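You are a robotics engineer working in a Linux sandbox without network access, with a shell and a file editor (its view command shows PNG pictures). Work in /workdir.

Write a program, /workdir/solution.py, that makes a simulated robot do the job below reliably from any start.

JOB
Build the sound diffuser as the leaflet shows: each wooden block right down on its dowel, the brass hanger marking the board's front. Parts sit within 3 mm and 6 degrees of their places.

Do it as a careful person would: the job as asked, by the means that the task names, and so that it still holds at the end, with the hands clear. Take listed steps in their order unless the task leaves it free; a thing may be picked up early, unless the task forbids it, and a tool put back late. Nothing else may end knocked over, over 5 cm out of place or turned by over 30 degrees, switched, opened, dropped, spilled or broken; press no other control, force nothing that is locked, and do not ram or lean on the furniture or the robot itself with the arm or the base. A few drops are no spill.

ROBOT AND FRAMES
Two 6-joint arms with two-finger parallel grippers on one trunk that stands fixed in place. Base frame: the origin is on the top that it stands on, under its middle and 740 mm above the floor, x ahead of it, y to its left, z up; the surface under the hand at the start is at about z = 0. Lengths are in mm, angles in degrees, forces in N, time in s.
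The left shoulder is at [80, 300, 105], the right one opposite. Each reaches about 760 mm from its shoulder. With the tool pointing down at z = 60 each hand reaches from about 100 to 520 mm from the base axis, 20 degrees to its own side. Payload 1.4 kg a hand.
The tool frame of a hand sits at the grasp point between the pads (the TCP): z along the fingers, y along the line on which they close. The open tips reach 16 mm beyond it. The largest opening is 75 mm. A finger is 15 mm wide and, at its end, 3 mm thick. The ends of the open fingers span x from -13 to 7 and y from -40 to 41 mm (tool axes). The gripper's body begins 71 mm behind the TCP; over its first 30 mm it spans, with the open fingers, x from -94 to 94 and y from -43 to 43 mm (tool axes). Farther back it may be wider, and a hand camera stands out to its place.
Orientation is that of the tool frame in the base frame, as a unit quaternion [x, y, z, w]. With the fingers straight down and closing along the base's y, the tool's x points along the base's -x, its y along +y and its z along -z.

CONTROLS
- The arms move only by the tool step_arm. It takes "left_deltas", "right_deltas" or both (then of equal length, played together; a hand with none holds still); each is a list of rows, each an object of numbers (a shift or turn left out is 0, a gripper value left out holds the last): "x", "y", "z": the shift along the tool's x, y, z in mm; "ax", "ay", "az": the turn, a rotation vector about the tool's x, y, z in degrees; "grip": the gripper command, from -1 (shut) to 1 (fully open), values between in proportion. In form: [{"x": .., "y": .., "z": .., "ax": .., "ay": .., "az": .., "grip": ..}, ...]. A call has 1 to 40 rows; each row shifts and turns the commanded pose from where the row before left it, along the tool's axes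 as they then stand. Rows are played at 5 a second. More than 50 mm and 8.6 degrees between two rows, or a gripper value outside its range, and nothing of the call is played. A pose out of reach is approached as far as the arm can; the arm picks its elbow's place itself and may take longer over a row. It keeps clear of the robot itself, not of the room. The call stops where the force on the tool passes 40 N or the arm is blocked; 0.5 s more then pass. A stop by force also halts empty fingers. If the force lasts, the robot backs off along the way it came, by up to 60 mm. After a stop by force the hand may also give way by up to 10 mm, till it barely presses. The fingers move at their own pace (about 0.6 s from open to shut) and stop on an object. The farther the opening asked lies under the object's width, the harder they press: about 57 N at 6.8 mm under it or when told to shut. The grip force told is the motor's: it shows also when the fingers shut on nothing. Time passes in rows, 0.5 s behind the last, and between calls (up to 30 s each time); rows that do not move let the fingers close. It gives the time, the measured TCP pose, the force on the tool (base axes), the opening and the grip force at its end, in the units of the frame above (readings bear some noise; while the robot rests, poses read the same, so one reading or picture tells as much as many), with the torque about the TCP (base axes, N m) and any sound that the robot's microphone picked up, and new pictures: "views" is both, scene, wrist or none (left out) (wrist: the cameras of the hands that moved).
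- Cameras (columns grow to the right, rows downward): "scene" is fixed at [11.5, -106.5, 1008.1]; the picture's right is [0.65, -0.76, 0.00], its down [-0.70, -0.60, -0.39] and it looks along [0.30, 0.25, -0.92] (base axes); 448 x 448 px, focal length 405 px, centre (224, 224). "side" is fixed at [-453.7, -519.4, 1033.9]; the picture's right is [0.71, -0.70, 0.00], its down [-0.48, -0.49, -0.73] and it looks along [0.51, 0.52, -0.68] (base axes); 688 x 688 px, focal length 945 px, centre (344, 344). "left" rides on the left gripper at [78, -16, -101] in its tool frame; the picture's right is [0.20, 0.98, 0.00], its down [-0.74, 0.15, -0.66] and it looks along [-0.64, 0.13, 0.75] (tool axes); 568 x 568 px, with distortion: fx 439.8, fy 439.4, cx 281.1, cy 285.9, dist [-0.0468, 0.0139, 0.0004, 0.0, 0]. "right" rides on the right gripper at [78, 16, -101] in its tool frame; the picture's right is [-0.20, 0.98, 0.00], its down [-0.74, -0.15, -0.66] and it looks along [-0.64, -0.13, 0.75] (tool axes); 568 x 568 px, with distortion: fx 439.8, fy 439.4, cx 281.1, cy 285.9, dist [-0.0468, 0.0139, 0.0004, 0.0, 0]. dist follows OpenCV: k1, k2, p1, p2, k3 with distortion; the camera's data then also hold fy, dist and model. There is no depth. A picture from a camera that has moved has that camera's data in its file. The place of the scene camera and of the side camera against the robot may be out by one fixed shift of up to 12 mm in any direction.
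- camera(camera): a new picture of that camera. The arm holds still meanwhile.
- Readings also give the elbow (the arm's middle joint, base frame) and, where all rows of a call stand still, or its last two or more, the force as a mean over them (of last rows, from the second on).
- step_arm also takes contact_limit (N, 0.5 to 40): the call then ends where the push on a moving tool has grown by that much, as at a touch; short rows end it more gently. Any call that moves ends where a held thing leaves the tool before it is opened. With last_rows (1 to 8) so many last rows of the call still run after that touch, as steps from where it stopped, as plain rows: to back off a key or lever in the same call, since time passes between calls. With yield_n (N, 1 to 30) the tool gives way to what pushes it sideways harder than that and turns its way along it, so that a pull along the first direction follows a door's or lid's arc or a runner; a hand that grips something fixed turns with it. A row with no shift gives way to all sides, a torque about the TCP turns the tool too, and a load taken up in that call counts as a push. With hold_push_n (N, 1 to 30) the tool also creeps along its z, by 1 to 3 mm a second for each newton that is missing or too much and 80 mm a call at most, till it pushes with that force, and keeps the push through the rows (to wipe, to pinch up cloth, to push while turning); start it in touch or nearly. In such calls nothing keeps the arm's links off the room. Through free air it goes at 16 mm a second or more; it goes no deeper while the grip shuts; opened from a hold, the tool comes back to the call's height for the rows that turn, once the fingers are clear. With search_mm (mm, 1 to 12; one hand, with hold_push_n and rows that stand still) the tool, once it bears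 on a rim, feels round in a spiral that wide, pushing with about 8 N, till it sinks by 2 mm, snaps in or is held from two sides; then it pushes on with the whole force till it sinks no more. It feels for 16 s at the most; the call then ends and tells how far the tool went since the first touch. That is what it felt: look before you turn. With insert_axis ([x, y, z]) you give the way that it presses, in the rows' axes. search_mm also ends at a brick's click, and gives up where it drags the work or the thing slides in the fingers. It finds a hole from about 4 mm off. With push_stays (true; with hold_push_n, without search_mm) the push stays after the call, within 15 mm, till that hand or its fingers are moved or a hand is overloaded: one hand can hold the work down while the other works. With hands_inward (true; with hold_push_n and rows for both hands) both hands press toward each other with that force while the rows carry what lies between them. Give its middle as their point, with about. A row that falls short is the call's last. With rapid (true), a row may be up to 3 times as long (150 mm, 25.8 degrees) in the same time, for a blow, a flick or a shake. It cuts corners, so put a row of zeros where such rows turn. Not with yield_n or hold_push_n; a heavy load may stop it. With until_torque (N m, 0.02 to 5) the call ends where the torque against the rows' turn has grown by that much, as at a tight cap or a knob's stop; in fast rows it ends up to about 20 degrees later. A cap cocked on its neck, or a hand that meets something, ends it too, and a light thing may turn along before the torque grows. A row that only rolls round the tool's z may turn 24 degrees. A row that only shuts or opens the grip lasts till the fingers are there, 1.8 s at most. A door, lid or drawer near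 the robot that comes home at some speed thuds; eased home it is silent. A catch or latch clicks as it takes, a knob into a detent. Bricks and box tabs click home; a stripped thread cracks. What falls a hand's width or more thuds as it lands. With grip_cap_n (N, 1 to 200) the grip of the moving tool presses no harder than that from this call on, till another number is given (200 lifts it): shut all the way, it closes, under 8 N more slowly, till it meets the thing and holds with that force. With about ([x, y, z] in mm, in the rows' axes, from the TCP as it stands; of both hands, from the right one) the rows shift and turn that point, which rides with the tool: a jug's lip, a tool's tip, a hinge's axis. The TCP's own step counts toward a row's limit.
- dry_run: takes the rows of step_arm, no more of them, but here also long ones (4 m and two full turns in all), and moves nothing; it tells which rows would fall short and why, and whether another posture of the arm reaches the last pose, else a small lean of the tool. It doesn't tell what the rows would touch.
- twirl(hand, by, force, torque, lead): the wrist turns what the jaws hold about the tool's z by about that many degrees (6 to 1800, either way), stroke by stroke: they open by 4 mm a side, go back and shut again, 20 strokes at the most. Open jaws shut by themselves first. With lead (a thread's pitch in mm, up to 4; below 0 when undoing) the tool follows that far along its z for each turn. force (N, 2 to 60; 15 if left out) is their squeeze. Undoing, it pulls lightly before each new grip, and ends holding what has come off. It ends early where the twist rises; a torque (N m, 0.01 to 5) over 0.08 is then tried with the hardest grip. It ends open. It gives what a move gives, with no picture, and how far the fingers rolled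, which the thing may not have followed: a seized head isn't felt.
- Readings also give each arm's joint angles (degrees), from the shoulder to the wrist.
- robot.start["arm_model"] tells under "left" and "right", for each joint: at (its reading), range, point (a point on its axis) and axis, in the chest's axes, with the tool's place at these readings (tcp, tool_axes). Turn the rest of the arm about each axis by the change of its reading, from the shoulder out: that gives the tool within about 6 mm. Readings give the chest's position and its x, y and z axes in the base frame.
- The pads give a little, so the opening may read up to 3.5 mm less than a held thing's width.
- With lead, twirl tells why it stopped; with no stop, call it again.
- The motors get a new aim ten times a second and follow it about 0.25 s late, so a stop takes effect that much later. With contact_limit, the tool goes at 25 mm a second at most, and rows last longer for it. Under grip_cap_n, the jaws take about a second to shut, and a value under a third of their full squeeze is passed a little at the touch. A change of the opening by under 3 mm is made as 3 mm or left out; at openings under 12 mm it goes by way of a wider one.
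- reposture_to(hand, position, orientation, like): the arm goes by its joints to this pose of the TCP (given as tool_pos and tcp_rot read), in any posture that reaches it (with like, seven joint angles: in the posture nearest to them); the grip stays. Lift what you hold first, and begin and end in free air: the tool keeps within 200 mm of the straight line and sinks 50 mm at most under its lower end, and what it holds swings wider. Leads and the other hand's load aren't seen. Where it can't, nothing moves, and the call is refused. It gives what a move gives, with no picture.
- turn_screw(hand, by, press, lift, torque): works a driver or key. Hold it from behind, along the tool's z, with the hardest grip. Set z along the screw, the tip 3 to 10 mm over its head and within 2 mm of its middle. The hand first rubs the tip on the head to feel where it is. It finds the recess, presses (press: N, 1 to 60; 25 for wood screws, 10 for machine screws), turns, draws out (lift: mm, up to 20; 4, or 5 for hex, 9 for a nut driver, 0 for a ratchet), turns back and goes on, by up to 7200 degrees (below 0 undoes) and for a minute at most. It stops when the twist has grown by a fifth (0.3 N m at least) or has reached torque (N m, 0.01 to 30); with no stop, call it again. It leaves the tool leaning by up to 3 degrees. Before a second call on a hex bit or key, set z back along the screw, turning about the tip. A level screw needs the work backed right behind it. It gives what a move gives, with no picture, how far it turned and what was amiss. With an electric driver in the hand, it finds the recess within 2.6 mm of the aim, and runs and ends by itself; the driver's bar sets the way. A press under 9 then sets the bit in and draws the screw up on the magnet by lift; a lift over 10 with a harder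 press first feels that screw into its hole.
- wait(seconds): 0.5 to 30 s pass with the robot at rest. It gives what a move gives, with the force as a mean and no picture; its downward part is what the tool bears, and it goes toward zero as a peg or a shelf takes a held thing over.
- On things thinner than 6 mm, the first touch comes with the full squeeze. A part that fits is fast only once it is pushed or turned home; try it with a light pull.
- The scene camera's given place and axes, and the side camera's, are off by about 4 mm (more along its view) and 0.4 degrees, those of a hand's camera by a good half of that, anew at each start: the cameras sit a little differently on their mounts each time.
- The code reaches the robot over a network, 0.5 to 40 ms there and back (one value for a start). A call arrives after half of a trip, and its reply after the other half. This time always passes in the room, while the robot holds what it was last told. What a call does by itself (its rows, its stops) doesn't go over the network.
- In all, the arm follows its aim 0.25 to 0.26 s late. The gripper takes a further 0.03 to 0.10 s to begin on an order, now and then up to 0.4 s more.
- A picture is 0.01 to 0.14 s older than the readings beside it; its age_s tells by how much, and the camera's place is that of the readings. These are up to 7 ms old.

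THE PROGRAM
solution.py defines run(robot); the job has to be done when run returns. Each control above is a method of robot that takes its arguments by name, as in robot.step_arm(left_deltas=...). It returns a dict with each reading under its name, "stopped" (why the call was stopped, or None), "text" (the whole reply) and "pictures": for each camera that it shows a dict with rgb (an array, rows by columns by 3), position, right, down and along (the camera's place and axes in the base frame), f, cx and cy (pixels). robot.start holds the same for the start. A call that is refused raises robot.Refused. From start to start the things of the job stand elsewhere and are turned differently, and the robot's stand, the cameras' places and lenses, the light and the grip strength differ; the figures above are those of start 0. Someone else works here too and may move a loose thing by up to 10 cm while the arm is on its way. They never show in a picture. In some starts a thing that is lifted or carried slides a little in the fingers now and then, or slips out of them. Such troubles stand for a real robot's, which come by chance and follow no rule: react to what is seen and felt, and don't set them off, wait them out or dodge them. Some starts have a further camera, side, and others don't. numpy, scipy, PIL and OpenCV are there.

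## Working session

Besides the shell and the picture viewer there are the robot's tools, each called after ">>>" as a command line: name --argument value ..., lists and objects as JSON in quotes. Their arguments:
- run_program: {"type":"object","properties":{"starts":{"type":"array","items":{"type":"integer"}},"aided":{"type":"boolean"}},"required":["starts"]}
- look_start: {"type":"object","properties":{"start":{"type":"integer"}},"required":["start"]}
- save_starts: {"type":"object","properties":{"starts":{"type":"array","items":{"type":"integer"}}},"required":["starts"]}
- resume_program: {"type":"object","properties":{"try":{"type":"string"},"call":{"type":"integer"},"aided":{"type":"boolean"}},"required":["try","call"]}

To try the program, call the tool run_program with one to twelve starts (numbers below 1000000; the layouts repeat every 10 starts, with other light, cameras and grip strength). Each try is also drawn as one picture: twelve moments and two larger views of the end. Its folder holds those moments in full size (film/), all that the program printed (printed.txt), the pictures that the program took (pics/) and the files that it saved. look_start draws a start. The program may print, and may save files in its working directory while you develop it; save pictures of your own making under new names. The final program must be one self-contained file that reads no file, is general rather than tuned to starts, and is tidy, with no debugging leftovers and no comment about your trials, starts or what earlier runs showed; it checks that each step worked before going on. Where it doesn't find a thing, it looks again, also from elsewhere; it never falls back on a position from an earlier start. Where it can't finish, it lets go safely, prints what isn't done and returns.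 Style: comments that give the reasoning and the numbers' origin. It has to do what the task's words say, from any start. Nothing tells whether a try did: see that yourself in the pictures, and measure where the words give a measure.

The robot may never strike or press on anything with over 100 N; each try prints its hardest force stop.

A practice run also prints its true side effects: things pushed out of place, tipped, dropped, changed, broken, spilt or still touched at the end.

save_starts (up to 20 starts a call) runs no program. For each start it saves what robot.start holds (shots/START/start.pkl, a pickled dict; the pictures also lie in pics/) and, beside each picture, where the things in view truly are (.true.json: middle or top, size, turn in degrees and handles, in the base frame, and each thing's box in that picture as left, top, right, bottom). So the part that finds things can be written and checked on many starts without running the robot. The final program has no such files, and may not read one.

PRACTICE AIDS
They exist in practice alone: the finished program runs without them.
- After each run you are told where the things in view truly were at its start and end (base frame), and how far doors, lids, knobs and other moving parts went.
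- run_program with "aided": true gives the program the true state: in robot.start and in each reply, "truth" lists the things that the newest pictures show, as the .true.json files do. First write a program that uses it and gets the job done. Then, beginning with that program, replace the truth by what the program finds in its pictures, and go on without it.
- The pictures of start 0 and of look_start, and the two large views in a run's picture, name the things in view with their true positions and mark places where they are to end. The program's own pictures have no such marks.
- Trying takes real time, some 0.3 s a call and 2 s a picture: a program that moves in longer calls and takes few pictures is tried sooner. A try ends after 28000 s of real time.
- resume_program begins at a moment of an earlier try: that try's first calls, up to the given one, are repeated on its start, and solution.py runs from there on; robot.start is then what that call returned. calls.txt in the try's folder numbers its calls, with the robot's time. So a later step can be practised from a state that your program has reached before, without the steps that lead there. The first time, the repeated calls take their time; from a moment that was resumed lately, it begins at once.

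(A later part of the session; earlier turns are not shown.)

>>> run_program --starts '[0,1,2,3,4,5,6,7,8,9,14,16]' --aided true

```text
start 0: the program ran to its end; ended at 672 s after 204 calls; force stops 0; side effects: none; picture: runs/013_start0/film.png
truly, at the start (base frame, mm): diffuser board middle [327.0, 102.0, 16.0], turned -92.0 degrees; white diffuser block middle [221.0, 234.0, 13.0], turned -77.0 degrees; white diffuser block middle [321.0, -105.0, 13.0], turned -80.0 degrees; white diffuser block middle [146.0, 224.0, 13.0], turned -73.0 degrees; red diffuser block middle [159.0, -12.0, 24.0], turned -94.0 degrees; white diffuser block middle [315.0, 224.0, 13.0], turned -93.0 degrees; red diffuser block middle [312.0, -30.0, 24.0], turned -108.0 degrees; blue diffuser block middle [299.0, 285.0, 34.0], turned -76.0 degrees; red diffuser block middle [181.0, -68.0, 24.0], turned -93.0 degrees; blue diffuser block middle [385.0, 221.0, 34.0], turned -90.0 degrees; black diffuser block middle [376.0, -47.0, 45.0], turned -111.0 degrees; blue diffuser block middle [412.0, 322.0, 34.0], turned -63.0 degrees; black diffuser block middle [387.0, -121.0, 45.0], turned -110.0 degrees; blue diffuser block middle [448.0, 246.0, 34.0], turned -81.0 degrees; black diffuser block middle [455.0, -70.0, 45.0], turned -78.0 degrees; orange knob middle [415.0, 410.0, 9.0], turned -180.0 degrees
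truly, at the end (base frame, mm): diffuser board middle [327.0, 102.0, 16.0], turned -92.0 degrees; white diffuser block middle [319.0, 85.0, 31.0], turned 180.0 degrees; white diffuser block middle [321.0, -105.0, 13.0], turned -80.0 degrees; white diffuser block middle [378.0, 135.0, 31.0], turned -37.0 degrees; red diffuser block middle [159.0, -12.0, 24.0], turned -94.0 degrees; white diffuser block middle [157.0, -152.0, 13.0], turned 0.0 degrees; red diffuser block middle [312.0, -30.0, 24.0], turned -108.0 degrees; blue diffuser block middle [299.0, 285.0, 34.0], turned -76.0 degrees; red diffuser block middle [181.0, -68.0, 24.0], turned -93.0 degrees; blue diffuser block middle [197.0, 105.0, 34.0], turned 0.0 degrees; black diffuser block middle [376.0, -47.0, 45.0], turned -111.0 degrees; blue diffuser block middle [412.0, 322.0, 34.0], turned -63.0 degrees; black diffuser block middle [387.0, -121.0, 45.0], turned -110.0 degrees; blue diffuser block middle [448.0, 246.0, 34.0], turned -81.0 degrees; black diffuser block middle [455.0, -70.0, 45.0], turned -78.0 degrees; white piano key middle [304.0, 422.0, 8.0], turned -89.0 degrees
#60 Looking again: dropped for practice: board white
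#80 Looking again: dropped for practice: board blue
#122 Looking again: no white block can be taken to its place
#129 Looking again: no white block can be taken to its place
#136 Looking again: no white block can be taken to its place
#147 Looking again: the white block is not where it was
#159 Looking again: no white block can be taken to its place
#166 Looking again: no white block can be taken to its place
#177 Looking again: the white block is not where it was
#180 Looking again: no white block can be taken to its place
#202 Looking again: the white block is not where it was
#204 Not done: blocks still to be placed: 3 white, 3 red, 4 blue, 3 black

start 1: the program ran to its end; ended at 1082 s after 661 calls; force stops 0; side effects: none; picture: runs/013_start1/film.png
truly, at the start (base frame, mm): diffuser board middle [368.0, 74.0, 16.0], turned -96.0 degrees; white diffuser block middle [222.0, 121.0, 13.0], turned -65.0 degrees; white diffuser block middle [138.0, 47.0, 13.0], turned -126.0 degrees; white diffuser block middle [184.0, 249.0, 13.0], turned -100.0 degrees; red diffuser block middle [167.0, -32.0, 24.0], turned -110.0 degrees; white diffuser block middle [275.0, 210.0, 13.0], turned -65.0 degrees; red diffuser block middle [332.0, -57.0, 24.0], turned -94.0 degrees; blue diffuser block middle [320.0, 290.0, 34.0], turned -78.0 degrees; red diffuser block middle [262.0, -119.0, 24.0], turned -64.0 degrees; blue diffuser block middle [378.0, 226.0, 34.0], turned -106.0 degrees; black diffuser block middle [400.0, -63.0, 45.0], turned -95.0 degrees; blue diffuser block middle [447.0, 287.0, 34.0], turned -112.0 degrees; black diffuser block middle [385.0, -124.0, 45.0], turned -79.0 degrees; blue diffuser block middle [455.0, 221.0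, 34.0], turned -92.0 degrees; black diffuser block middle [456.0, -105.0, 45.0], turned -91.0 degrees; orange knob middle [415.0, 410.0, 9.0], turned -180.0 degrees
truly, at the end (base frame, mm): diffuser board middle [368.0, 74.0, 16.0], turned -96.0 degrees; white diffuser block middle [403.0, 125.0, 31.0], turned -8.0 degrees; white diffuser block middle [359.0, 57.0, 31.0], turned 174.0 degrees; white diffuser block middle [327.0, 97.0, 31.0], turned 174.0 degrees; red diffuser block middle [319.0, 25.0, 42.0], turned -6.0 degrees; white diffuser block middle [427.0, 13.0, 31.0], turned 173.0 degrees; red diffuser block middle [367.0, 129.0, 42.0], turned 173.0 degrees; blue diffuser block middle [323.0, 61.0, 52.0], turned 174.0 degrees; red diffuser block middle [435.0, 85.0, 42.0], turned -6.0 degrees; blue diffuser block middle [399.0, 89.0, 52.0], turned -98.0 degrees; black diffuser block middle [363.0, 93.0, 63.0], turned -96.0 degrees; blue diffuser block middle [431.0, 49.0, 52.0], turned 84.0 degrees; black diffuser block middle [439.0, 121.0, 63.0], turned -96.0 degrees; blue diffuser block middle [355.0, 21.0, 52.0], turned 173.0 degrees; black diffuser block middle [391.0, 17.0, 63.0], turned 173.0 degrees; white piano key middle [304.0, 422.0, 8.0], turned -89.0 degrees
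#62 Looking again: dropped for practice: board white
#208 Looking again: dropped for practice: table red
#245 Looking again: the red block is not where it was
#289 Looking again: dropped for practice: board blue
#419 Looking again: the block slipped out of the fingers
#489 Looking again: the blue block is not where it was
#661 Done: every block is on its dowel.

start 2: the program ran to its end; ended at 714 s after 504 calls; force stops 0; side effects: none; picture: runs/013_start2/film.png
truly, at the start (base frame, mm): diffuser board middle [376.0, 98.0, 16.0], turned -95.0 degrees; white diffuser block middle [260.0, 233.0, 13.0], turned -91.0 degrees; white diffuser block middle [160.0, 62.0, 13.0], turned -158.0 degrees; white diffuser block middle [178.0, 196.0, 13.0], turned -52.0 degrees; red diffuser block middle [153.0, -9.0, 24.0], turned -90.0 degrees; white diffuser block middle [315.0, 221.0, 13.0], turned -87.0 degrees; red diffuser block middle [320.0, -36.0, 24.0], turned -104.0 degrees; blue diffuser block middle [331.0, 274.0, 34.0], turned -99.0 degrees; red diffuser block middle [297.0, -120.0, 24.0], turned -67.0 degrees; blue diffuser block middle [396.0, 236.0, 34.0], turned -97.0 degrees; black diffuser block middle [375.0, -66.0, 45.0], turned -87.0 degrees; blue diffuser block middle [441.0, 320.0, 34.0], turned -124.0 degrees; black diffuser block middle [385.0, -163.0, 45.0], turned -113.0 degrees; blue diffuser block middle [460.0, 238.0, 34.0], turned -87.0 degrees; black diffuser block middle [437.0, -102.0, 45.0], turned -104.0 degrees; orange knob middle [415.0, 410.0, 9.0], turned -180.0 degrees
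truly, at the end (base frame, mm): diffuser board middle [376.0, 98.0, 16.0], turned -95.0 degrees; white diffuser block middle [335.0, 119.0, 31.0], turned -95.0 degrees; white diffuser block middle [410.0, 150.0, 31.0], turned 175.0 degrees; white diffuser block middle [368.0, 80.0, 31.0], turned -5.0 degrees; red diffuser block middle [329.0, 47.0, 42.0], turned -94.0 degrees; white diffuser block middle [437.0, 39.0, 31.0], turned 86.0 degrees; red diffuser block middle [443.0, 111.0, 42.0], turned -96.0 degrees; blue diffuser block middle [440.0, 74.0, 52.0], turned -95.0 degrees; red diffuser block middle [374.0, 153.0, 42.0], turned -6.0 degrees; blue diffuser block middle [407.0, 114.0, 52.0], turned -6.0 degrees; black diffuser block middle [401.0, 41.0, 63.0], turned -5.0 degrees; blue diffuser block middle [332.0, 83.0, 52.0], turned 86.0 degrees; black diffuser block middle [371.0, 116.0, 63.0], turned -96.0 degrees; blue diffuser block middle [365.0, 44.0, 52.0], turned -95.0 degrees; black diffuser block middle [446.0, 147.0, 63.0], turned -95.0 degrees; white piano key middle [307.0, 371.0, 8.0], turned -91.0 degrees
#101 Looking again: dropped for practice: table white
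#143 Looking again: dropped for practice: table red
#201 Looking again: something has been moved
#210 Looking again: something has been moved
#277 Looking again: dropped for practice: table blue
#361 Looking again: the fingers met something on the way down
#504 Done: every block is on its dowel.

start 3: the program ran to its end; ended at 1061 s after 649 calls; force stops 0; side effects: none; picture: runs/013_start3/film.png
truly, at the start (base frame, mm): diffuser board middle [311.0, 87.0, 16.0], turned -93.0 degrees; white diffuser block middle [207.0, 224.0, 13.0], turned -88.0 degrees; white diffuser block middle [160.0, -4.0, 13.0], turned -110.0 degrees; white diffuser block middle [114.0, 155.0, 13.0], turned -128.0 degrees; red diffuser block middle [161.0, -72.0, 24.0], turned -74.0 degrees; white diffuser block middle [265.0, 232.0, 13.0], turned -79.0 degrees; red diffuser block middle [303.0, -53.0, 24.0], turned -97.0 degrees; blue diffuser block middle [328.0, 313.0, 34.0], turned -98.0 degrees; red diffuser block middle [311.0, -162.0, 24.0], turned -99.0 degrees; blue diffuser block middle [388.0, 211.0, 34.0], turned -99.0 degrees; black diffuser block middle [380.0, -37.0, 45.0], turned -97.0 degrees; blue diffuser block middle [428.0, 306.0, 34.0], turned -67.0 degrees; black diffuser block middle [384.0, -151.0, 45.0], turned -86.0 degrees; blue diffuser block middle [443.0, 211.0, 34.0], turned -86.0 degrees; black diffuser block middle [458.0, 20.0, 45.0], turned -100.0 degrees; orange knob middle [415.0, 410.0, 9.0], turned -180.0 degrees
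truly, at the end (base frame, mm): diffuser board middle [311.0, 87.0, 16.0], turned -93.0 degrees; white diffuser block middle [373.0, 29.0, 31.0], turned -93.0 degrees; white diffuser block middle [343.0, 140.0, 31.0], turned -93.0 degrees; white diffuser block middle [303.0, 69.0, 31.0], turned -3.0 degrees; red diffuser block middle [307.0, 142.0, 42.0], turned 177.0 degrees; white diffuser block middle [269.0, 107.0, 31.0], turned -92.0 degrees; red diffuser block middle [264.0, 35.0, 42.0], turned -93.0 degrees; blue diffuser block middle [267.0, 71.0, 52.0], turned 86.0 degrees; red diffuser block middle [377.0, 101.0, 42.0], turned -93.0 degrees; blue diffuser block middle [300.0, 33.0, 52.0], turned -94.0 degrees; black diffuser block middle [337.0, 31.0, 63.0], turned -94.0 degrees; blue diffuser block middle [341.0, 103.0, 52.0], turned -93.0 degrees; black diffuser block middle [305.0, 105.0, 63.0], turned -4.0 degrees; blue diffuser block middle [375.0, 65.0, 52.0], turned 87.0 degrees; black diffuser block middle [379.0, 137.0, 63.0], turned -93.0 degrees; white piano key middle [308.0, 416.0, 8.0], turned -89.0 degrees
#103 Looking again: dropped for practice: table white
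#126 Looking again: the white block is not where it was
#147 Looking again: the fingers met something on the way down
#150 Looking again: the arm was stopped on its way
#198 Looking again: the white block is not where it was
#244 Looking again: dropped for practice: board red
#274 Looking again: the red block is not where it was
#473 Looking again: dropped for practice: table blue
#507 Looking again: the blue block is not where it was
#649 Done: every block is on its dowel.

start 4: the program ran to its end; ended at 810 s after 555 calls; force stops 0; side effects: none; picture: runs/013_start4/film.png
truly, at the start (base frame, mm): diffuser board middle [349.0, 94.0, 16.0], turned -89.0 degrees; white diffuser block middle [227.0, 212.0, 13.0], turned -83.0 degrees; white diffuser block middle [215.0, -39.0, 13.0], turned -90.0 degrees; white diffuser block middle [237.0, 306.0, 13.0], turned -77.0 degrees; red diffuser block middle [150.0, -73.0, 24.0], turned -95.0 degrees; white diffuser block middle [283.0, 222.0, 13.0], turned -81.0 degrees; red diffuser block middle [311.0, -51.0, 24.0], turned -85.0 degrees; blue diffuser block middle [314.0, 297.0, 34.0], turned -86.0 degrees; red diffuser block middle [272.0, -125.0, 24.0], turned -99.0 degrees; blue diffuser block middle [404.0, 227.0, 34.0], turned -90.0 degrees; black diffuser block middle [383.0, -54.0, 45.0], turned -70.0 degrees; blue diffuser block middle [418.0, 289.0, 34.0], turned -69.0 degrees; black diffuser block middle [395.0, -138.0, 45.0], turned -64.0 degrees; blue diffuser block middle [459.0, 231.0, 34.0], turned -89.0 degrees; black diffuser block middle [453.0, -31.0, 45.0], turned -125.0 degrees; orange knob middle [415.0, 410.0, 9.0], turned -180.0 degrees
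truly, at the end (base frame, mm): diffuser board middle [349.0, 94.0, 16.0], turned -89.0 degrees; white diffuser block middle [305.0, 112.0, 31.0], turned -90.0 degrees; white diffuser block middle [341.0, 76.0, 31.0], turned 1.0 degrees; white diffuser block middle [377.0, 149.0, 31.0], turned -180.0 degrees; red diffuser block middle [341.0, 149.0, 42.0], turned 1.0 degrees; white diffuser block middle [415.0, 41.0, 31.0], turned -89.0 degrees; red diffuser block middle [414.0, 113.0, 42.0], turned -89.0 degrees; blue diffuser block middle [378.0, 113.0, 52.0], turned -90.0 degrees; red diffuser block middle [306.0, 39.0, 42.0], turned -179.0 degrees; blue diffuser block middle [305.0, 75.0, 52.0], turned -179.0 degrees; black diffuser block middle [379.0, 40.0, 63.0], turned 1.0 degrees; blue diffuser block middle [414.0, 77.0, 52.0], turned -89.0 degrees; black diffuser block middle [342.0, 112.0, 63.0], turned 0.0 degrees; blue diffuser block middle [342.0, 40.0, 52.0], turned -89.0 degrees; black diffuser block middle [413.0, 150.0, 63.0], turned -90.0 degrees; white piano key middle [304.0, 422.0, 8.0], turned -89.0 degrees
#33 Looking again: something has been moved
#49 Looking again: dropped for practice: table white
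#151 Looking again: dropped for practice: board red
#312 Looking again: dropped for practice: table blue
#555 Done: every block is on its dowel.

start 5: the program ran to its end; ended at 809 s after 573 calls; force stops 0; side effects: none; picture: runs/013_start5/film.png
truly, at the start (base frame, mm): diffuser board middle [363.0, 38.0, 16.0], turned -90.0 degrees; white diffuser block middle [203.0, 132.0, 13.0], turned -123.0 degrees; white diffuser block middle [241.0, -108.0, 13.0], turned -94.0 degrees; white diffuser block middle [197.0, 225.0, 13.0], turned -64.0 degrees; red diffuser block middle [134.0, -48.0, 24.0], turned -57.0 degrees; white diffuser block middle [303.0, 178.0, 13.0], turned -91.0 degrees; red diffuser block middle [221.0, 8.0, 24.0], turned 31.0 degrees; blue diffuser block middle [300.0, 234.0, 34.0], turned -82.0 degrees; red diffuser block middle [320.0, -103.0, 24.0], turned -66.0 degrees; blue diffuser block middle [373.0, 170.0, 34.0], turned -88.0 degrees; black diffuser block middle [384.0, -98.0, 45.0], turned -78.0 degrees; blue diffuser block middle [408.0, 264.0, 34.0], turned -121.0 degrees; black diffuser block middle [381.0, -208.0, 45.0], turned -71.0 degrees; blue diffuser block middle [462.0, 204.0, 34.0], turned -87.0 degrees; black diffuser block middle [452.0, -138.0, 45.0], turned -84.0 degrees; orange knob middle [415.0, 360.0, 9.0], turned -180.0 degrees
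truly, at the end (base frame, mm): diffuser board middle [363.0, 38.0, 16.0], turned -90.0 degrees; white diffuser block middle [392.0, 93.0, 31.0], turned -180.0 degrees; white diffuser block middle [320.0, 56.0, 31.0], turned 0.0 degrees; white diffuser block middle [356.0, 20.0, 31.0], turned -180.0 degrees; red diffuser block middle [319.0, -16.0, 42.0], turned 90.0 degrees; white diffuser block middle [428.0, -16.0, 31.0], turned -90.0 degrees; red diffuser block middle [356.0, 92.0, 42.0], turned 0.0 degrees; blue diffuser block middle [392.0, 56.0, 52.0], turned -90.0 degrees; red diffuser block middle [428.0, 56.0, 42.0], turned -90.0 degrees; blue diffuser block middle [356.0, -16.0, 52.0], turned -180.0 degrees; black diffuser block middle [428.0, 92.0, 63.0], turned 0.0 degrees; blue diffuser block middle [428.0, 20.0, 52.0], turned 0.0 degrees; black diffuser block middle [356.0, 56.0, 63.0], turned -90.0 degrees; blue diffuser block middle [319.0, 20.0, 52.0], turned 180.0 degrees; black diffuser block middle [392.0, -16.0, 63.0], turned -90.0 degrees; white piano key middle [309.0, 423.0, 8.0], turned -90.0 degrees
#38 Looking again: dropped for practice: board white
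#69 Looking again: the white block is not where it was
#251 Looking again: dropped for practice: board red
#320 Looking again: dropped for practice: table blue
#573 Done: every block is on its dowel.

start 6: the program ran to its end; ended at 781 s after 576 calls; force stops 0; side effects: none; picture: runs/013_start6/film.png
truly, at the start (base frame, mm): diffuser board middle [288.0, 48.0, 16.0], turned -86.0 degrees; white diffuser block middle [140.0, 154.0, 13.0], turned -79.0 degrees; white diffuser block middle [129.0, -23.0, 13.0], turned -113.0 degrees; white diffuser block middle [192.0, 237.0, 13.0], turned -92.0 degrees; red diffuser block middle [96.0, -83.0, 24.0], turned -83.0 degrees; white diffuser block middle [207.0, 180.0, 13.0], turned -114.0 degrees; red diffuser block middle [252.0, -105.0, 24.0], turned -67.0 degrees; blue diffuser block middle [279.0, 250.0, 34.0], turned -71.0 degrees; red diffuser block middle [344.0, -160.0, 24.0], turned -93.0 degrees; blue diffuser block middle [329.0, 187.0, 34.0], turned -93.0 degrees; black diffuser block middle [343.0, -100.0, 45.0], turned -33.0 degrees; blue diffuser block middle [344.0, 271.0, 34.0], turned -105.0 degrees; black diffuser block middle [406.0, -168.0, 45.0], turned -79.0 degrees; blue diffuser block middle [426.0, 86.0, 34.0], turned -80.0 degrees; black diffuser block middle [412.0, -80.0, 45.0], turned -73.0 degrees; orange knob middle [365.0, 360.0, 9.0], turned -180.0 degrees
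truly, at the end (base frame, mm): diffuser board middle [288.0, 48.0, 16.0], turned -86.0 degrees; white diffuser block middle [357.0, -2.0, 31.0], turned 94.0 degrees; white diffuser block middle [244.0, 63.0, 31.0], turned -177.0 degrees; white diffuser block middle [314.0, 104.0, 31.0], turned -87.0 degrees; red diffuser block middle [248.0, -9.0, 42.0], turned 4.0 degrees; white diffuser block middle [282.0, 29.0, 31.0], turned -176.0 degrees; red diffuser block middle [352.0, 70.0, 42.0], turned 93.0 degrees; blue diffuser block middle [284.0, -6.0, 52.0], turned -176.0 degrees; red diffuser block middle [277.0, 102.0, 42.0], turned -176.0 degrees; blue diffuser block middle [246.0, 27.0, 52.0], turned -177.0 degrees; black diffuser block middle [320.0, -4.0, 63.0], turned -86.0 degrees; blue diffuser block middle [316.0, 68.0, 52.0], turned -175.0 degrees; black diffuser block middle [349.0, 106.0, 63.0], turned -86.0 degrees; blue diffuser block middle [354.0, 34.0, 52.0], turned -177.0 degrees; black diffuser block middle [280.0, 66.0, 63.0], turned -85.0 degrees; white piano key middle [254.0, 372.0, 8.0], turned -89.0 degrees
#61 Looking again: dropped for practice: board white
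#183 Looking again: dropped for practice: board red
#305 Looking again: dropped for practice: table blue
#576 Done: every block is on its dowel.

start 7: the program ran to its end; ended at 675 s after 494 calls; force stops 0; side effects: none; picture: runs/013_start7/film.png
truly, at the start (base frame, mm): diffuser board middle [379.0, 83.0, 16.0], turned -96.0 degrees; white diffuser block middle [210.0, 231.0, 13.0], turned -107.0 degrees; white diffuser block middle [312.0, -107.0, 13.0], turned -92.0 degrees; white diffuser block middle [157.0, 164.0, 13.0], turned -63.0 degrees; red diffuser block middle [126.0, -37.0, 24.0], turned -54.0 degrees; white diffuser block middle [234.0, 96.0, 13.0], turned -96.0 degrees; red diffuser block middle [311.0, -41.0, 24.0], turned -90.0 degrees; blue diffuser block middle [310.0, 313.0, 34.0], turned -85.0 degrees; red diffuser block middle [329.0, -166.0, 24.0], turned -127.0 degrees; blue diffuser block middle [369.0, 222.0, 34.0], turned -81.0 degrees; black diffuser block middle [383.0, -54.0, 45.0], turned -91.0 degrees; blue diffuser block middle [411.0, 306.0, 34.0], turned -88.0 degrees; black diffuser block middle [423.0, -145.0, 45.0], turned -74.0 degrees; blue diffuser block middle [479.0, 250.0, 34.0], turned -77.0 degrees; black diffuser block middle [466.0, -59.0, 45.0], turned -103.0 degrees; orange knob middle [415.0, 410.0, 9.0], turned -180.0 degrees
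truly, at the end (base frame, mm): diffuser board middle [379.0, 83.0, 16.0], turned -96.0 degrees; white diffuser block middle [413.0, 134.0, 31.0], turned -96.0 degrees; white diffuser block middle [337.0, 105.0, 31.0], turned 174.0 degrees; white diffuser block middle [439.0, 22.0, 31.0], turned 174.0 degrees; red diffuser block middle [330.0, 32.0, 42.0], turned -6.0 degrees; white diffuser block middle [370.0, 66.0, 31.0], turned 174.0 degrees; red diffuser block middle [377.0, 138.0, 42.0], turned -95.0 degrees; blue diffuser block middle [366.0, 29.0, 52.0], turned -95.0 degrees; red diffuser block middle [446.0, 95.0, 42.0], turned -96.0 degrees; blue diffuser block middle [410.0, 98.0, 52.0], turned -96.0 degrees; black diffuser block middle [403.0, 26.0, 63.0], turned -95.0 degrees; blue diffuser block middle [334.0, 69.0, 52.0], turned 175.0 degrees; black diffuser block middle [374.0, 101.0, 63.0], turned -96.0 degrees; blue diffuser block middle [442.0, 58.0, 52.0], turned -96.0 degrees; black diffuser block middle [449.0, 130.0, 63.0], turned -96.0 degrees; white piano key middle [304.0, 422.0, 8.0], turned -89.0 degrees
#40 Looking again: dropped for practice: table white
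#414 Looking again: dropped for practice: table black
#494 Done: every block is on its dowel.

start 8: the program ran to its end; ended at 786 s after 575 calls; force stops 0; side effects: none; picture: runs/013_start8/film.png
truly, at the start (base frame, mm): diffuser board middle [296.0, 41.0, 16.0], turned -86.0 degrees; white diffuser block middle [200.0, 180.0, 13.0], turned -103.0 degrees; white diffuser block middle [249.0, -120.0, 13.0], turned -81.0 degrees; white diffuser block middle [265.0, 188.0, 13.0], turned -80.0 degrees; red diffuser block middle [126.0, -76.0, 24.0], turned -113.0 degrees; white diffuser block middle [371.0, 176.0, 13.0], turned 109.0 degrees; red diffuser block middle [319.0, -105.0, 24.0], turned -20.0 degrees; blue diffuser block middle [323.0, 236.0, 34.0], turned -104.0 degrees; red diffuser block middle [367.0, -184.0, 24.0], turned -58.0 degrees; blue diffuser block middle [464.0, 97.0, 34.0], turned -95.0 degrees; black diffuser block middle [389.0, -105.0, 45.0], turned -106.0 degrees; blue diffuser block middle [414.0, 247.0, 34.0], turned -97.0 degrees; black diffuser block middle [449.0, -163.0, 45.0], turned -115.0 degrees; blue diffuser block middle [438.0, 171.0, 34.0], turned 111.0 degrees; black diffuser block middle [488.0, -37.0, 45.0], turned -108.0 degrees; orange knob middle [415.0, 360.0, 9.0], turned -180.0 degrees
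truly, at the end (base frame, mm): diffuser board middle [296.0, 41.0, 16.0], turned -86.0 degrees; white diffuser block middle [252.0, 56.0, 31.0], turned 5.0 degrees; white diffuser block middle [291.0, 22.0, 31.0], turned -85.0 degrees; white diffuser block middle [321.0, 97.0, 31.0], turned -176.0 degrees; red diffuser block middle [258.0, -17.0, 42.0], turned -85.0 degrees; white diffuser block middle [366.0, -9.0, 31.0], turned -176.0 degrees; red diffuser block middle [361.0, 64.0, 42.0], turned 94.0 degrees; blue diffuser block middle [255.0, 20.0, 52.0], turned 94.0 degrees; red diffuser block middle [285.0, 95.0, 42.0], turned -86.0 degrees; blue diffuser block middle [324.0, 61.0, 52.0], turned -86.0 degrees; black diffuser block middle [330.0, -11.0, 63.0], turned -176.0 degrees; blue diffuser block middle [293.0, -14.0, 52.0], turned 94.0 degrees; black diffuser block middle [357.0, 100.0, 63.0], turned 94.0 degrees; blue diffuser block middle [363.0, 28.0, 52.0], turned 94.0 degrees; black diffuser block middle [288.0, 58.0, 63.0], turned -175.0 degrees; white piano key middle [304.0, 372.0, 8.0], turned -89.0 degrees
#125 Looking again: the block slipped out of the fingers
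#193 Looking again: dropped for practice: table red
#265 Looking again: dropped for practice: table blue
#449 Looking again: dropped for practice: table black
#575 Done: every block is on its dowel.

start 9: the program ran to its end; ended at 852 s after 605 calls; force stops 0; side effects: none; picture: runs/013_start9/film.png
truly, at the start (base frame, mm): diffuser board middle [366.0, 84.0, 16.0], turned -87.0 degrees; white diffuser block middle [248.0, 236.0, 13.0], turned -96.0 degrees; white diffuser block middle [210.0, -14.0, 13.0], turned -72.0 degrees; white diffuser block middle [118.0, 167.0, 13.0], turned -52.0 degrees; red diffuser block middle [128.0, -52.0, 24.0], turned -75.0 degrees; white diffuser block middle [214.0, 164.0, 13.0], turned -99.0 degrees; red diffuser block middle [181.0, 89.0, 24.0], turned -60.0 degrees; blue diffuser block middle [328.0, 288.0, 34.0], turned -84.0 degrees; red diffuser block middle [305.0, -150.0, 24.0], turned -86.0 degrees; blue diffuser block middle [391.0, 225.0, 34.0], turned -100.0 degrees; black diffuser block middle [390.0, -48.0, 45.0], turned -96.0 degrees; blue diffuser block middle [420.0, 332.0, 34.0], turned -117.0 degrees; black diffuser block middle [493.0, -116.0, 45.0], turned -105.0 degrees; blue diffuser block middle [449.0, 272.0, 34.0], turned -79.0 degrees; black diffuser block middle [371.0, -103.0, 45.0], turned -82.0 degrees; orange knob middle [415.0, 410.0, 9.0], turned -180.0 degrees
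truly, at the end (base frame, mm): diffuser board middle [366.0, 84.0, 16.0], turned -87.0 degrees; white diffuser block middle [322.0, 100.0, 31.0], turned -177.0 degrees; white diffuser block middle [360.0, 66.0, 31.0], turned -177.0 degrees; white diffuser block middle [434.0, 33.0, 31.0], turned 93.0 degrees; red diffuser block middle [326.0, 28.0, 42.0], turned -87.0 degrees; white diffuser block middle [393.0, 140.0, 31.0], turned -87.0 degrees; red diffuser block middle [356.0, 139.0, 42.0], turned 3.0 degrees; blue diffuser block middle [433.0, 69.0, 52.0], turned 93.0 degrees; red diffuser block middle [431.0, 106.0, 42.0], turned 3.0 degrees; blue diffuser block middle [395.0, 104.0, 52.0], turned -177.0 degrees; black diffuser block middle [358.0, 102.0, 63.0], turned -177.0 degrees; blue diffuser block middle [324.0, 64.0, 52.0], turned 93.0 degrees; black diffuser block middle [398.0, 32.0, 63.0], turned -177.0 degrees; blue diffuser block middle [362.0, 30.0, 52.0], turned -177.0 degrees; black diffuser block middle [428.0, 142.0, 63.0], turned 3.0 degrees; white piano key middle [307.0, 371.0, 8.0], turned -91.0 degrees
#33 Looking again: something has been moved
#92 Looking again: dropped for practice: board white
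#135 Looking again: the white block is not where it was
#146 Looking again: something has been moved
#178 Looking again: something has been moved
#236 Looking again: dropped for practice: table red
#257 Looking again: something has been moved
#394 Looking again: dropped for practice: table blue
#605 Done: every block is on its dowel.

start 14: the program ran to its end; ended at 1005 s after 549 calls; force stops 0; side effects: none; picture: runs/013_start14/film.png
truly, at the start (base frame, mm): diffuser board middle [349.0, 94.0, 16.0], turned -89.0 degrees; white diffuser block middle [227.0, 212.0, 13.0], turned -83.0 degrees; white diffuser block middle [215.0, -39.0, 13.0], turned -90.0 degrees; white diffuser block middle [237.0, 306.0, 13.0], turned -77.0 degrees; red diffuser block middle [150.0, -73.0, 24.0], turned -95.0 degrees; white diffuser block middle [283.0, 222.0, 13.0], turned -81.0 degrees; red diffuser block middle [311.0, -51.0, 24.0], turned -85.0 degrees; blue diffuser block middle [314.0, 297.0, 34.0], turned -86.0 degrees; red diffuser block middle [272.0, -125.0, 24.0], turned -99.0 degrees; blue diffuser block middle [404.0, 227.0, 34.0], turned -90.0 degrees; black diffuser block middle [383.0, -54.0, 45.0], turned -70.0 degrees; blue diffuser block middle [418.0, 289.0, 34.0], turned -69.0 degrees; black diffuser block middle [395.0, -138.0, 45.0], turned -64.0 degrees; blue diffuser block middle [459.0, 231.0, 34.0], turned -89.0 degrees; black diffuser block middle [453.0, -31.0, 45.0], turned -125.0 degrees; orange knob middle [415.0, 410.0, 9.0], turned -180.0 degrees
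truly, at the end (base frame, mm): diffuser board middle [349.0, 94.0, 16.0], turned -89.0 degrees; white diffuser block middle [342.0, 76.0, 31.0], turned -89.0 degrees; white diffuser block middle [415.0, 40.0, 31.0], turned -179.0 degrees; white diffuser block middle [305.0, 111.0, 31.0], turned -89.0 degrees; red diffuser block middle [306.0, 39.0, 42.0], turned 91.0 degrees; white diffuser block middle [377.0, 149.0, 31.0], turned -89.0 degrees; red diffuser block middle [414.0, 113.0, 42.0], turned -89.0 degrees; blue diffuser block middle [305.0, 75.0, 52.0], turned -179.0 degrees; red diffuser block middle [341.0, 149.0, 42.0], turned 1.0 degrees; blue diffuser block middle [378.0, 113.0, 52.0], turned -89.0 degrees; black diffuser block middle [379.0, 40.0, 63.0], turned 0.0 degrees; blue diffuser block middle [414.0, 77.0, 52.0], turned -89.0 degrees; black diffuser block middle [413.0, 149.0, 63.0], turned 1.0 degrees; blue diffuser block middle [342.0, 40.0, 52.0], turned -90.0 degrees; black diffuser block middle [473.0, -70.0, 18.0], turned -157.0 degrees; white piano key middle [304.0, 422.0, 8.0], turned -89.0 degrees
#64 Looking again: dropped for practice: table white
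#126 Looking again: something has been moved
#404 Looking again: dropped for practice: table black
#447 Looking again: no black block can be taken to its place
#460 Looking again: no black block can be taken to its place
#467 Looking again: no black block can be taken to its place
#474 Looking again: no black block can be taken to its place
#496 Looking again: no black block can be taken to its place
#507 Looking again: no black block can be taken to its place
#520 Looking again: no black block can be taken to its place
#531 Looking again: no black block can be taken to its place
#547 Looking again: no black block can be taken to its place
#549 Not done: blocks still to be placed: 1 black

start 16: the program ran to its end; ended at 912 s after 601 calls; force stops 0; side effects: none; picture: runs/013_start16/film.png
truly, at the start (base frame, mm): diffuser board middle [288.0, 48.0, 16.0], turned -86.0 degrees; white diffuser block middle [140.0, 154.0, 13.0], turned -79.0 degrees; white diffuser block middle [129.0, -23.0, 13.0], turned -113.0 degrees; white diffuser block middle [192.0, 237.0, 13.0], turned -92.0 degrees; red diffuser block middle [96.0, -83.0, 24.0], turned -83.0 degrees; white diffuser block middle [207.0, 180.0, 13.0], turned -114.0 degrees; red diffuser block middle [252.0, -105.0, 24.0], turned -67.0 degrees; blue diffuser block middle [279.0, 250.0, 34.0], turned -71.0 degrees; red diffuser block middle [344.0, -160.0, 24.0], turned -93.0 degrees; blue diffuser block middle [329.0, 187.0, 34.0], turned -93.0 degrees; black diffuser block middle [343.0, -100.0, 45.0], turned -33.0 degrees; blue diffuser block middle [344.0, 271.0, 34.0], turned -105.0 degrees; black diffuser block middle [406.0, -168.0, 45.0], turned -79.0 degrees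; blue diffuser block middle [426.0, 86.0, 34.0], turned -80.0 degrees; black diffuser block middle [412.0, -80.0, 45.0], turned -73.0 degrees; orange knob middle [365.0, 360.0, 9.0], turned -180.0 degrees
truly, at the end (base frame, mm): diffuser board middle [288.0, 48.0, 16.0], turned -86.0 degrees; white diffuser block middle [282.0, 29.0, 31.0], turned -176.0 degrees; white diffuser block middle [314.0, 104.0, 31.0], turned -86.0 degrees; white diffuser block middle [243.0, 63.0, 31.0], turned -176.0 degrees; red diffuser block middle [248.0, -9.0, 42.0], turned -86.0 degrees; white diffuser block middle [357.0, -2.0, 31.0], turned -176.0 degrees; red diffuser block middle [352.0, 70.0, 42.0], turned -86.0 degrees; blue diffuser block middle [246.0, 27.0, 52.0], turned -176.0 degrees; red diffuser block middle [277.0, 102.0, 42.0], turned -176.0 degrees; blue diffuser block middle [284.0, -7.0, 52.0], turned -176.0 degrees; black diffuser block middle [321.0, -4.0, 63.0], turned -86.0 degrees; blue diffuser block middle [316.0, 68.0, 52.0], turned -176.0 degrees; black diffuser block middle [350.0, 106.0, 63.0], turned 94.0 degrees; blue diffuser block middle [354.0, 34.0, 52.0], turned -176.0 degrees; black diffuser block middle [280.0, 66.0, 63.0], turned -86.0 degrees; white piano key middle [259.0, 423.0, 8.0], turned -90.0 degrees
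#40 Looking again: dropped for practice: table white
#55 Looking again: the white block is not where it was
#64 Looking again: something has been moved
#168 Looking again: the white block is not where it was
#227 Looking again: dropped for practice: table red
#313 Looking again: dropped for practice: table black
#325 Looking again: the red block is not where it was
#601 Done: every block is on its dowel.
```

```bash
cd /workdir && cat tmp/m_c.txt; grep -v "^  #[0-9]* t" runs/013_start0/trace.txt | sed -n 14,110p | cut -c1-220
```

```text
#76 Looking again: the white block is not where it was
#244 Looking again: no white block is found
#311 Looking again: no white block is found
#382 Looking again: no white block is found
#453 Looking again: no white block is found
#537 Looking again: no white block is found
#608 Looking again: no white block is found
#679 Looking again: no white block is found
#746 Looking again: no white block is found
#826 Looking again: no white block is found
#828 Not done: blocks still to be placed: 1 white, 3 red, 4 blue, 3 black
mock end 7 gone 1 seated 3 calls 829 2328s
     press (8, 14) True [-0.1 -0.4  3.   0.1  0.1 -0.4] [ -0.2   0.6 -11.5   0.2   0.2   0.1]
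     press (5, 12, 20) True [-0.2  0.6  1.6  0.2  0.2  0.1] [-0.3  0.3  0.2  0.2  0.2  0.1]
  #47 look 550 0.85 fits 1 jump [-0.  -0.4 -0.4  0.  -0.  -0.1]
     anchor white(2, 2) ax[-0.  -0.2 10. ] stray hk 52 0.96 [-0.1  0.2 -0.   1.  -0.1  0. ]
MOVE white[150. 217.  13.] left lean 0 lift 36 ease 13 9 (1, 0) w35 cpu 1.7 dry 0/2
  #52 look 121 0.81 fits 1 jump [ 0.1 -0.9  0.1 -0.1 -0.  -0. ]
     anchor white[150. 217.  13.] 52 0.81 [ 0.5  0.4  0.1  0.  -0.   0.4]
  #53 check _738/0.70 d81/0.82 d81/0.83 d81/0.76 u90/0.90 u96/0.89 u0/0.00 u96/0.87 i66/0.86 i43/0.57 i0/0.00 a111/0.90 a111/0.79 a111/0.79 [ 0.   0.1 -0. ]
DROP board white [327.1 109.1  79.9]
>>> Looking again: dropped for practice: board white
  #63 check _738/0.67 d81/0.78 d81/0.88 d81/0.79 u90/0.91 u96/0.87 u96/0.92 u96/0.86 i66/0.85 i66/0.66 a111/0.91 a111/0.75 a111/0.84 [-0.1  0.2  0. ]
LOOKOUT [382.7 128.1  42. ] 1 ('left', array([329. , 159.1, 155.3]), -30)
  #67 look 699 0.81 fits 1 jump [-0.5  0.8  0.3 -0.   0.1  0. ]
     hole True [382.2 127.1  44.9] [ 0.2 -0.2 10. ]
  #67 search 15.4s ['white[382. 127.  32.] ax[ -0.2   0.2 -10. ] stray hk'] all
MOVE blue[389. 213.  34.] left lean 8 lift 56 ease 15 15 (array([160.,  80.,  34.]), np.float64(1.0)) w35 cpu 15.0 dry 0/2
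  #72 look 410 0.86 fits 1 jump [-0.4 -1.2 -0.5 -0.1  0.1 -0.1]
     anchor blue[389. 213.  34.] 96 0.77 [-0.  -0.  -0.  -0.  -0.   0.1]
  #73 check _705/0.70 d81/0.77 d81/0.85 d81/0.78 u0/0.00 u0/0.00 u64/0.93 u7/0.26 i66/0.87 i55/0.60 a111/0.90 a111/0.75 a111/0.84 i66/0.79 [-0.2  0.2  0.1]
DROP board blue [392.4 137.3  96.5]
>>> Looking again: dropped for practice: board blue
  #83 check _710/0.70 d81/0.77 d81/0.89 d81/0.79 u96/0.93 u96/0.87 u96/0.91 i66/0.85 i66/0.71 a111/0.91 a111/0.76 a111/0.81 i66/0.75 [-0.2  0.2 -0. ]
LOOKOUT [474.1 121.   17.5] 1 ('left', array([420.4, 152. , 155.3]), -30)
  #87 look 285 0.86 fits 1 jump [ 0.6  1.  -0.1  0.  -0.1  0.1]
     hole False [441.  127.4  17.5] [-9.8  1.8 -0. ]
  #87 search 2.4s ['blue[474. 121.  18.] ax[-9.8  1.8 -0. ] hk'] all
MOVE blue[474. 121.  18.] ax[-9.8  1.8 -0. ] hk left lean -60 lift 44 ease 13 7 (array([200., 100.,  34.]), np.float64(1.0)) w35 cpu 20.8 dry 0/2
  #92 look 153 0.86 fits 1 jump [-0.6  0.3 -0.3  0.1  0.1 -0.1]
     anchor blue[474. 121.  18.] ax[-9.8  1.8 -0. ] hk 62 0.79 [-0.2 -0.1 -0.  -0.  -0.1  0. ]
  #93 check _580/0.68 d81/0.79 d81/0.84 d81/0.77 u0/0.00 u0/0.00 u54/0.92 i66/0.87 i59/0.70 a111/0.89 a111/0.78 a111/0.81 i0/0.00 u0/0.00 [-0.4  0.3  0.2]
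  #99 look 292 0.83 fits 1 jump [ 0.4 -1.  -0.8  0.1 -0.1  0.1] load 40 0.90 [-13.2   0.   24.6   0.3 -56.8   0.2]
     press (4, 12) True [-0.6 -0.3  5.4 -0.3  0.3  0. ] [ 0.8 -1.3 -0.  -1.  -0.1 -0.2]
  #104 look 399 0.83 fits 1 jump [ 0.4  0.4  0.2  0.  -0.   0.1]
     hole True [200.9  98.   68. ] [ 0.  0. 10.]
     anchor blue[201.  98.  34.] ax[ -0.  -0. -10.] hk 72 0.85 [  0.1   0.3  -0.  180.   -1.   -0. ]
MOVE white[319. 216.  13.] left lean 8 lift 36 ease 11 13 (array([ 160., -160.,   13.]), np.float64(1.0)) w35 cpu 10.1 dry 0/2
  #110 look 458 0.85 fits 1 jump [-0.7 -0.8  0.6 -0.1  0.1 -0.1]
     anchor white[319. 216.  13.] 36 0.87 [ 0.   0.3  0.  -0.   0.   0.1]
  #111 check _618/0.66 d81/0.77 d81/0.87 d81/0.76 u0/0.00 u0/0.00 u0/0.00 i66/0.87 i0/0.00 a111/0.90 a111/0.78 a111/0.82 i59/0.82 u96/0.84 [-0.1 -0.2  0.1]
  #117 look 104 0.81 fits 1 jump [ 0.4  0.9 -2.   0.3 -0.   0. ] load 31 0.87 [-2.8  0.3 12.8 -0.1  8.9  0.1]
     press (4, 12) True [-0.1  0.3  5.5  0.1  0.1  0.2] [-0.1 -0.   1.3 -0.4  0.1 -0.1]
  #122 look 176 0.82 fits 1 jump [ 0.5  0.2 -1.1  0.1 -0.1  0. ]
     anchor white[ 161. -159.   13.] 52 0.78 [ 0.9  0.9  0.1  0.  -0.   0.5]
>>> Looking again: no white block can be taken to its place
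  #125 check _738/0.68 d81/0.71 d81/0.86 d81/0.79 u96/0.92 u96/0.89 u96/0.92 i66/0.86 a111/0.91 a111/0.76 a111/0.84 u96/0.85 i66/0.80 [-0.1  0.1  0.1]
LOOKOUT [382.7 128.2  42. ] 1 ('left', array([320.7, 128.2, 155.3]), 0)
  #129 look 481 0.80 fits 1 jump [-0.1  0.1  0.8 -0.  -0.1 -0. ]
     hole True [381.5 127.5  44.9] [-0.3  0.1 10. ]
  #129 search 14.4s ['white[382. 127.  32.] ax[  0.3  -0.1 -10. ] stray hk'] all
>>> Looking again: no white block can be taken to its place
  #132 check _738/0.68 d81/0.75 d81/0.86 d81/0.78 u96/0.93 u96/0.89 u96/0.90 i66/0.86 a111/0.91 a111/0.77 a111/0.80 u96/0.86 i66/0.80 [-0.1  0.1  0.1]
LOOKOUT [382.8 128.3  42. ] 1 ('left', array([351.8, 182. , 155.3]), -60)
  #136 look 687 0.82 fits 1 jump [-0.   0.5 -0.   0.1  0.   0.1]
     hole True [382.4 128.   45.4] [ 0.3 -0.1 10. ]
  #136 search 20.5s ['white[382. 128.  32.] ax[ -0.3   0.1 -10. ] stray hk'] all
>>> Looking again: no white block can be taken to its place
  #139 check _738/0.68 d81/0.74 d81/0.83 d81/0.78 u96/0.93 u96/0.89 u96/0.92 i66/0.86 a111/0.91 a111/0.77 a111/0.79 u96/0.85 i66/0.80 [-0.1  0.2  0.1]
LOOKOUT [382.8 128.3  42. ] 1 ('left', array([329.1,  97.3, 155.3]), 30)
  #143 look 531 0.84 fits 1 jump [ 0.3 -0.5 -0.  -0.1 -0.1 -0.1]
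  #143 search 13.1s ['white[382. 129.  39.] ax[5.  6.6 5.6] stray'] all
LOOKOUT [388.2 138.1  46.7] 2 ('left', array([372.1, 198. , 124. ]), -75)
  #147 look 645 0.80 fits 1 jump [-0.7 -0.6 -0.2  0.2  0.  -0.1]
     hole True [383.  128.   44.7] [ 0.3  0.  10. ]
  #147 search 14.8s ['white[383. 128.  32.] ax[ -0.3  -0.  -10. ] stray hk'] all
     anchor white[382. 129.  39.] ax[5.  6.6 5.6] stray 66 0.30 [0. 0. 0. 0. 0. 0.]
>>> Looking again: the white block is not where it was
  #150 check _709/0.69 d81/0.78 d81/0.86 d81/0.77 u96/0.93 u96/0.87 u96/0.90 i66/0.85 a111/0.91 a111/0.75 a111/0.81 u96/0.83 i66/0.80 i66/0.73 [-0.2  0.   0. ]
  #153 look 738 0.85 fits 1 jump [ 1.   1.6  0.4 -0.2  0.   0.2]
  #156 look 721 0.80 fits 1 jump [-1.  -1.1  0.2  0.1 -0.1 -0.3]
  #159 look 660 0.90 fits 1 jump [-0.5 -0.8 -0.1  0.1 -0.2  0.1]
>>> Looking again: no white block can be taken to its place
  #162 check _738/0.68 d81/0.72 d81/0.88 d81/0.78 u96/0.92 u96/0.89 u96/0.91 i66/0.85 a111/0.91 a111/0.77 a111/0.81 u96/0.84 i66/0.80 [-0.3 -0.1 -0. ]
LOOKOUT [382.7 128.3  42. ] 1 ('left', array([398.7, 188.1, 155.3]), -106)
  #166 look 623 0.84 fits 1 jump [-0.3  1.1 -0.2  0.   0.2  0.1]
     hole True [383.3 127.5  44.2] [ 0.3  0.  10. ]
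  #166 search 29.9s ['white[383. 127.  31.] ax[ -0.3  -0.  -10. ] stray hk'] all
>>> Looking again: no white block can be taken to its place
  #169 check _738/0.68 d81/0.74 d81/0.84 d81/0.79 u96/0.93 u96/0.89 u96/0.92 i66/0.87 a111/0.91 a111/0.76 a111/0.79 u96/0.84 i66/0.80 [-0.3 -0.   0.1]
LOOKOUT [382.7 128.2  42. ] 1 ('left', array([351.7,  74.5, 155.3]), 61)
  #173 look 466 0.83 fits 1 jump [ 0.7  0.2 -0.3 -0.1  0.  -0.1]
  #173 search 12.3s ['white[383. 127.  41.] ax[5.1 6.8 5.2] stray'] all
LOOKOUT [389.4 136.   47.4] 2 ('left', array([389.4, 231. , 124. ]), -90)
  #177 look 711 0.75 fits 1 jump [-0.9 -2.1  0.   0.2  0.1 -0.1]
     hole True [382.6 127.9  43.8] [-0.1  0.4 10. ]
  #177 search 20.1s ['white[383. 127.  31.] ax[  0.1  -0.4 -10. ] stray hk'] all
     anchor white[383. 127.  41.] ax[5.1 6.8 5.2] stray 66 0.25 [0. 0. 0. 0. 0. 0.]
>>> Looking again: the white block is not where it was
  #180 check _710/0.70 d81/0.66 d81/0.86 d81/0.78 u96/0.93 u96/0.90 u96/0.91 i66/0.87 a111/0.91 a111/0.75 a111/0.83 u96/0.83 i66/0.80 i66/0.76 [-0.3 -0.1  0.1]
>>> Looking again: no white block can be taken to its place
  #181 check _738/0.68 d81/0.67 d81/0.86 d81/0.79 u96/0.93 u96/0.87 u96/0.91 i66/0.87 a111/0.91 a111/0.77 a111/0.79 u96/0.84 i66/0.80 [-0.3 -0.1  0. ]
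  #184 look 650 0.81 fits 1 jump [ 0.7  0.9  0.  -0.1  0.1  0.2]
  #187 look 735 0.78 fits 1 jump [-0.  -0.7 -0.1  0.1  0.1 -0.1]
  #190 look 641 0.86 fits 1 jump [-1.1 -1.5  0.1 -0.  -0.1 -0.1]
LOOKOUT [382.8 128.3  42. ] 1 ('right', array([335.3,  46. , 155.3]), 60)
  #196 look 452 0.78 fits 1 jump [ 0.9 -0.8  0.6 -0.1 -0.  -0.1]
  #196 search 17.0s ['white[387. 132.  40.] ax[3.9 5.2 7.6] stray'] all
LOOKOUT [391.9 139.2  50.2] 2 ('left', array([416.5, 231. , 124. ]), -106)
```

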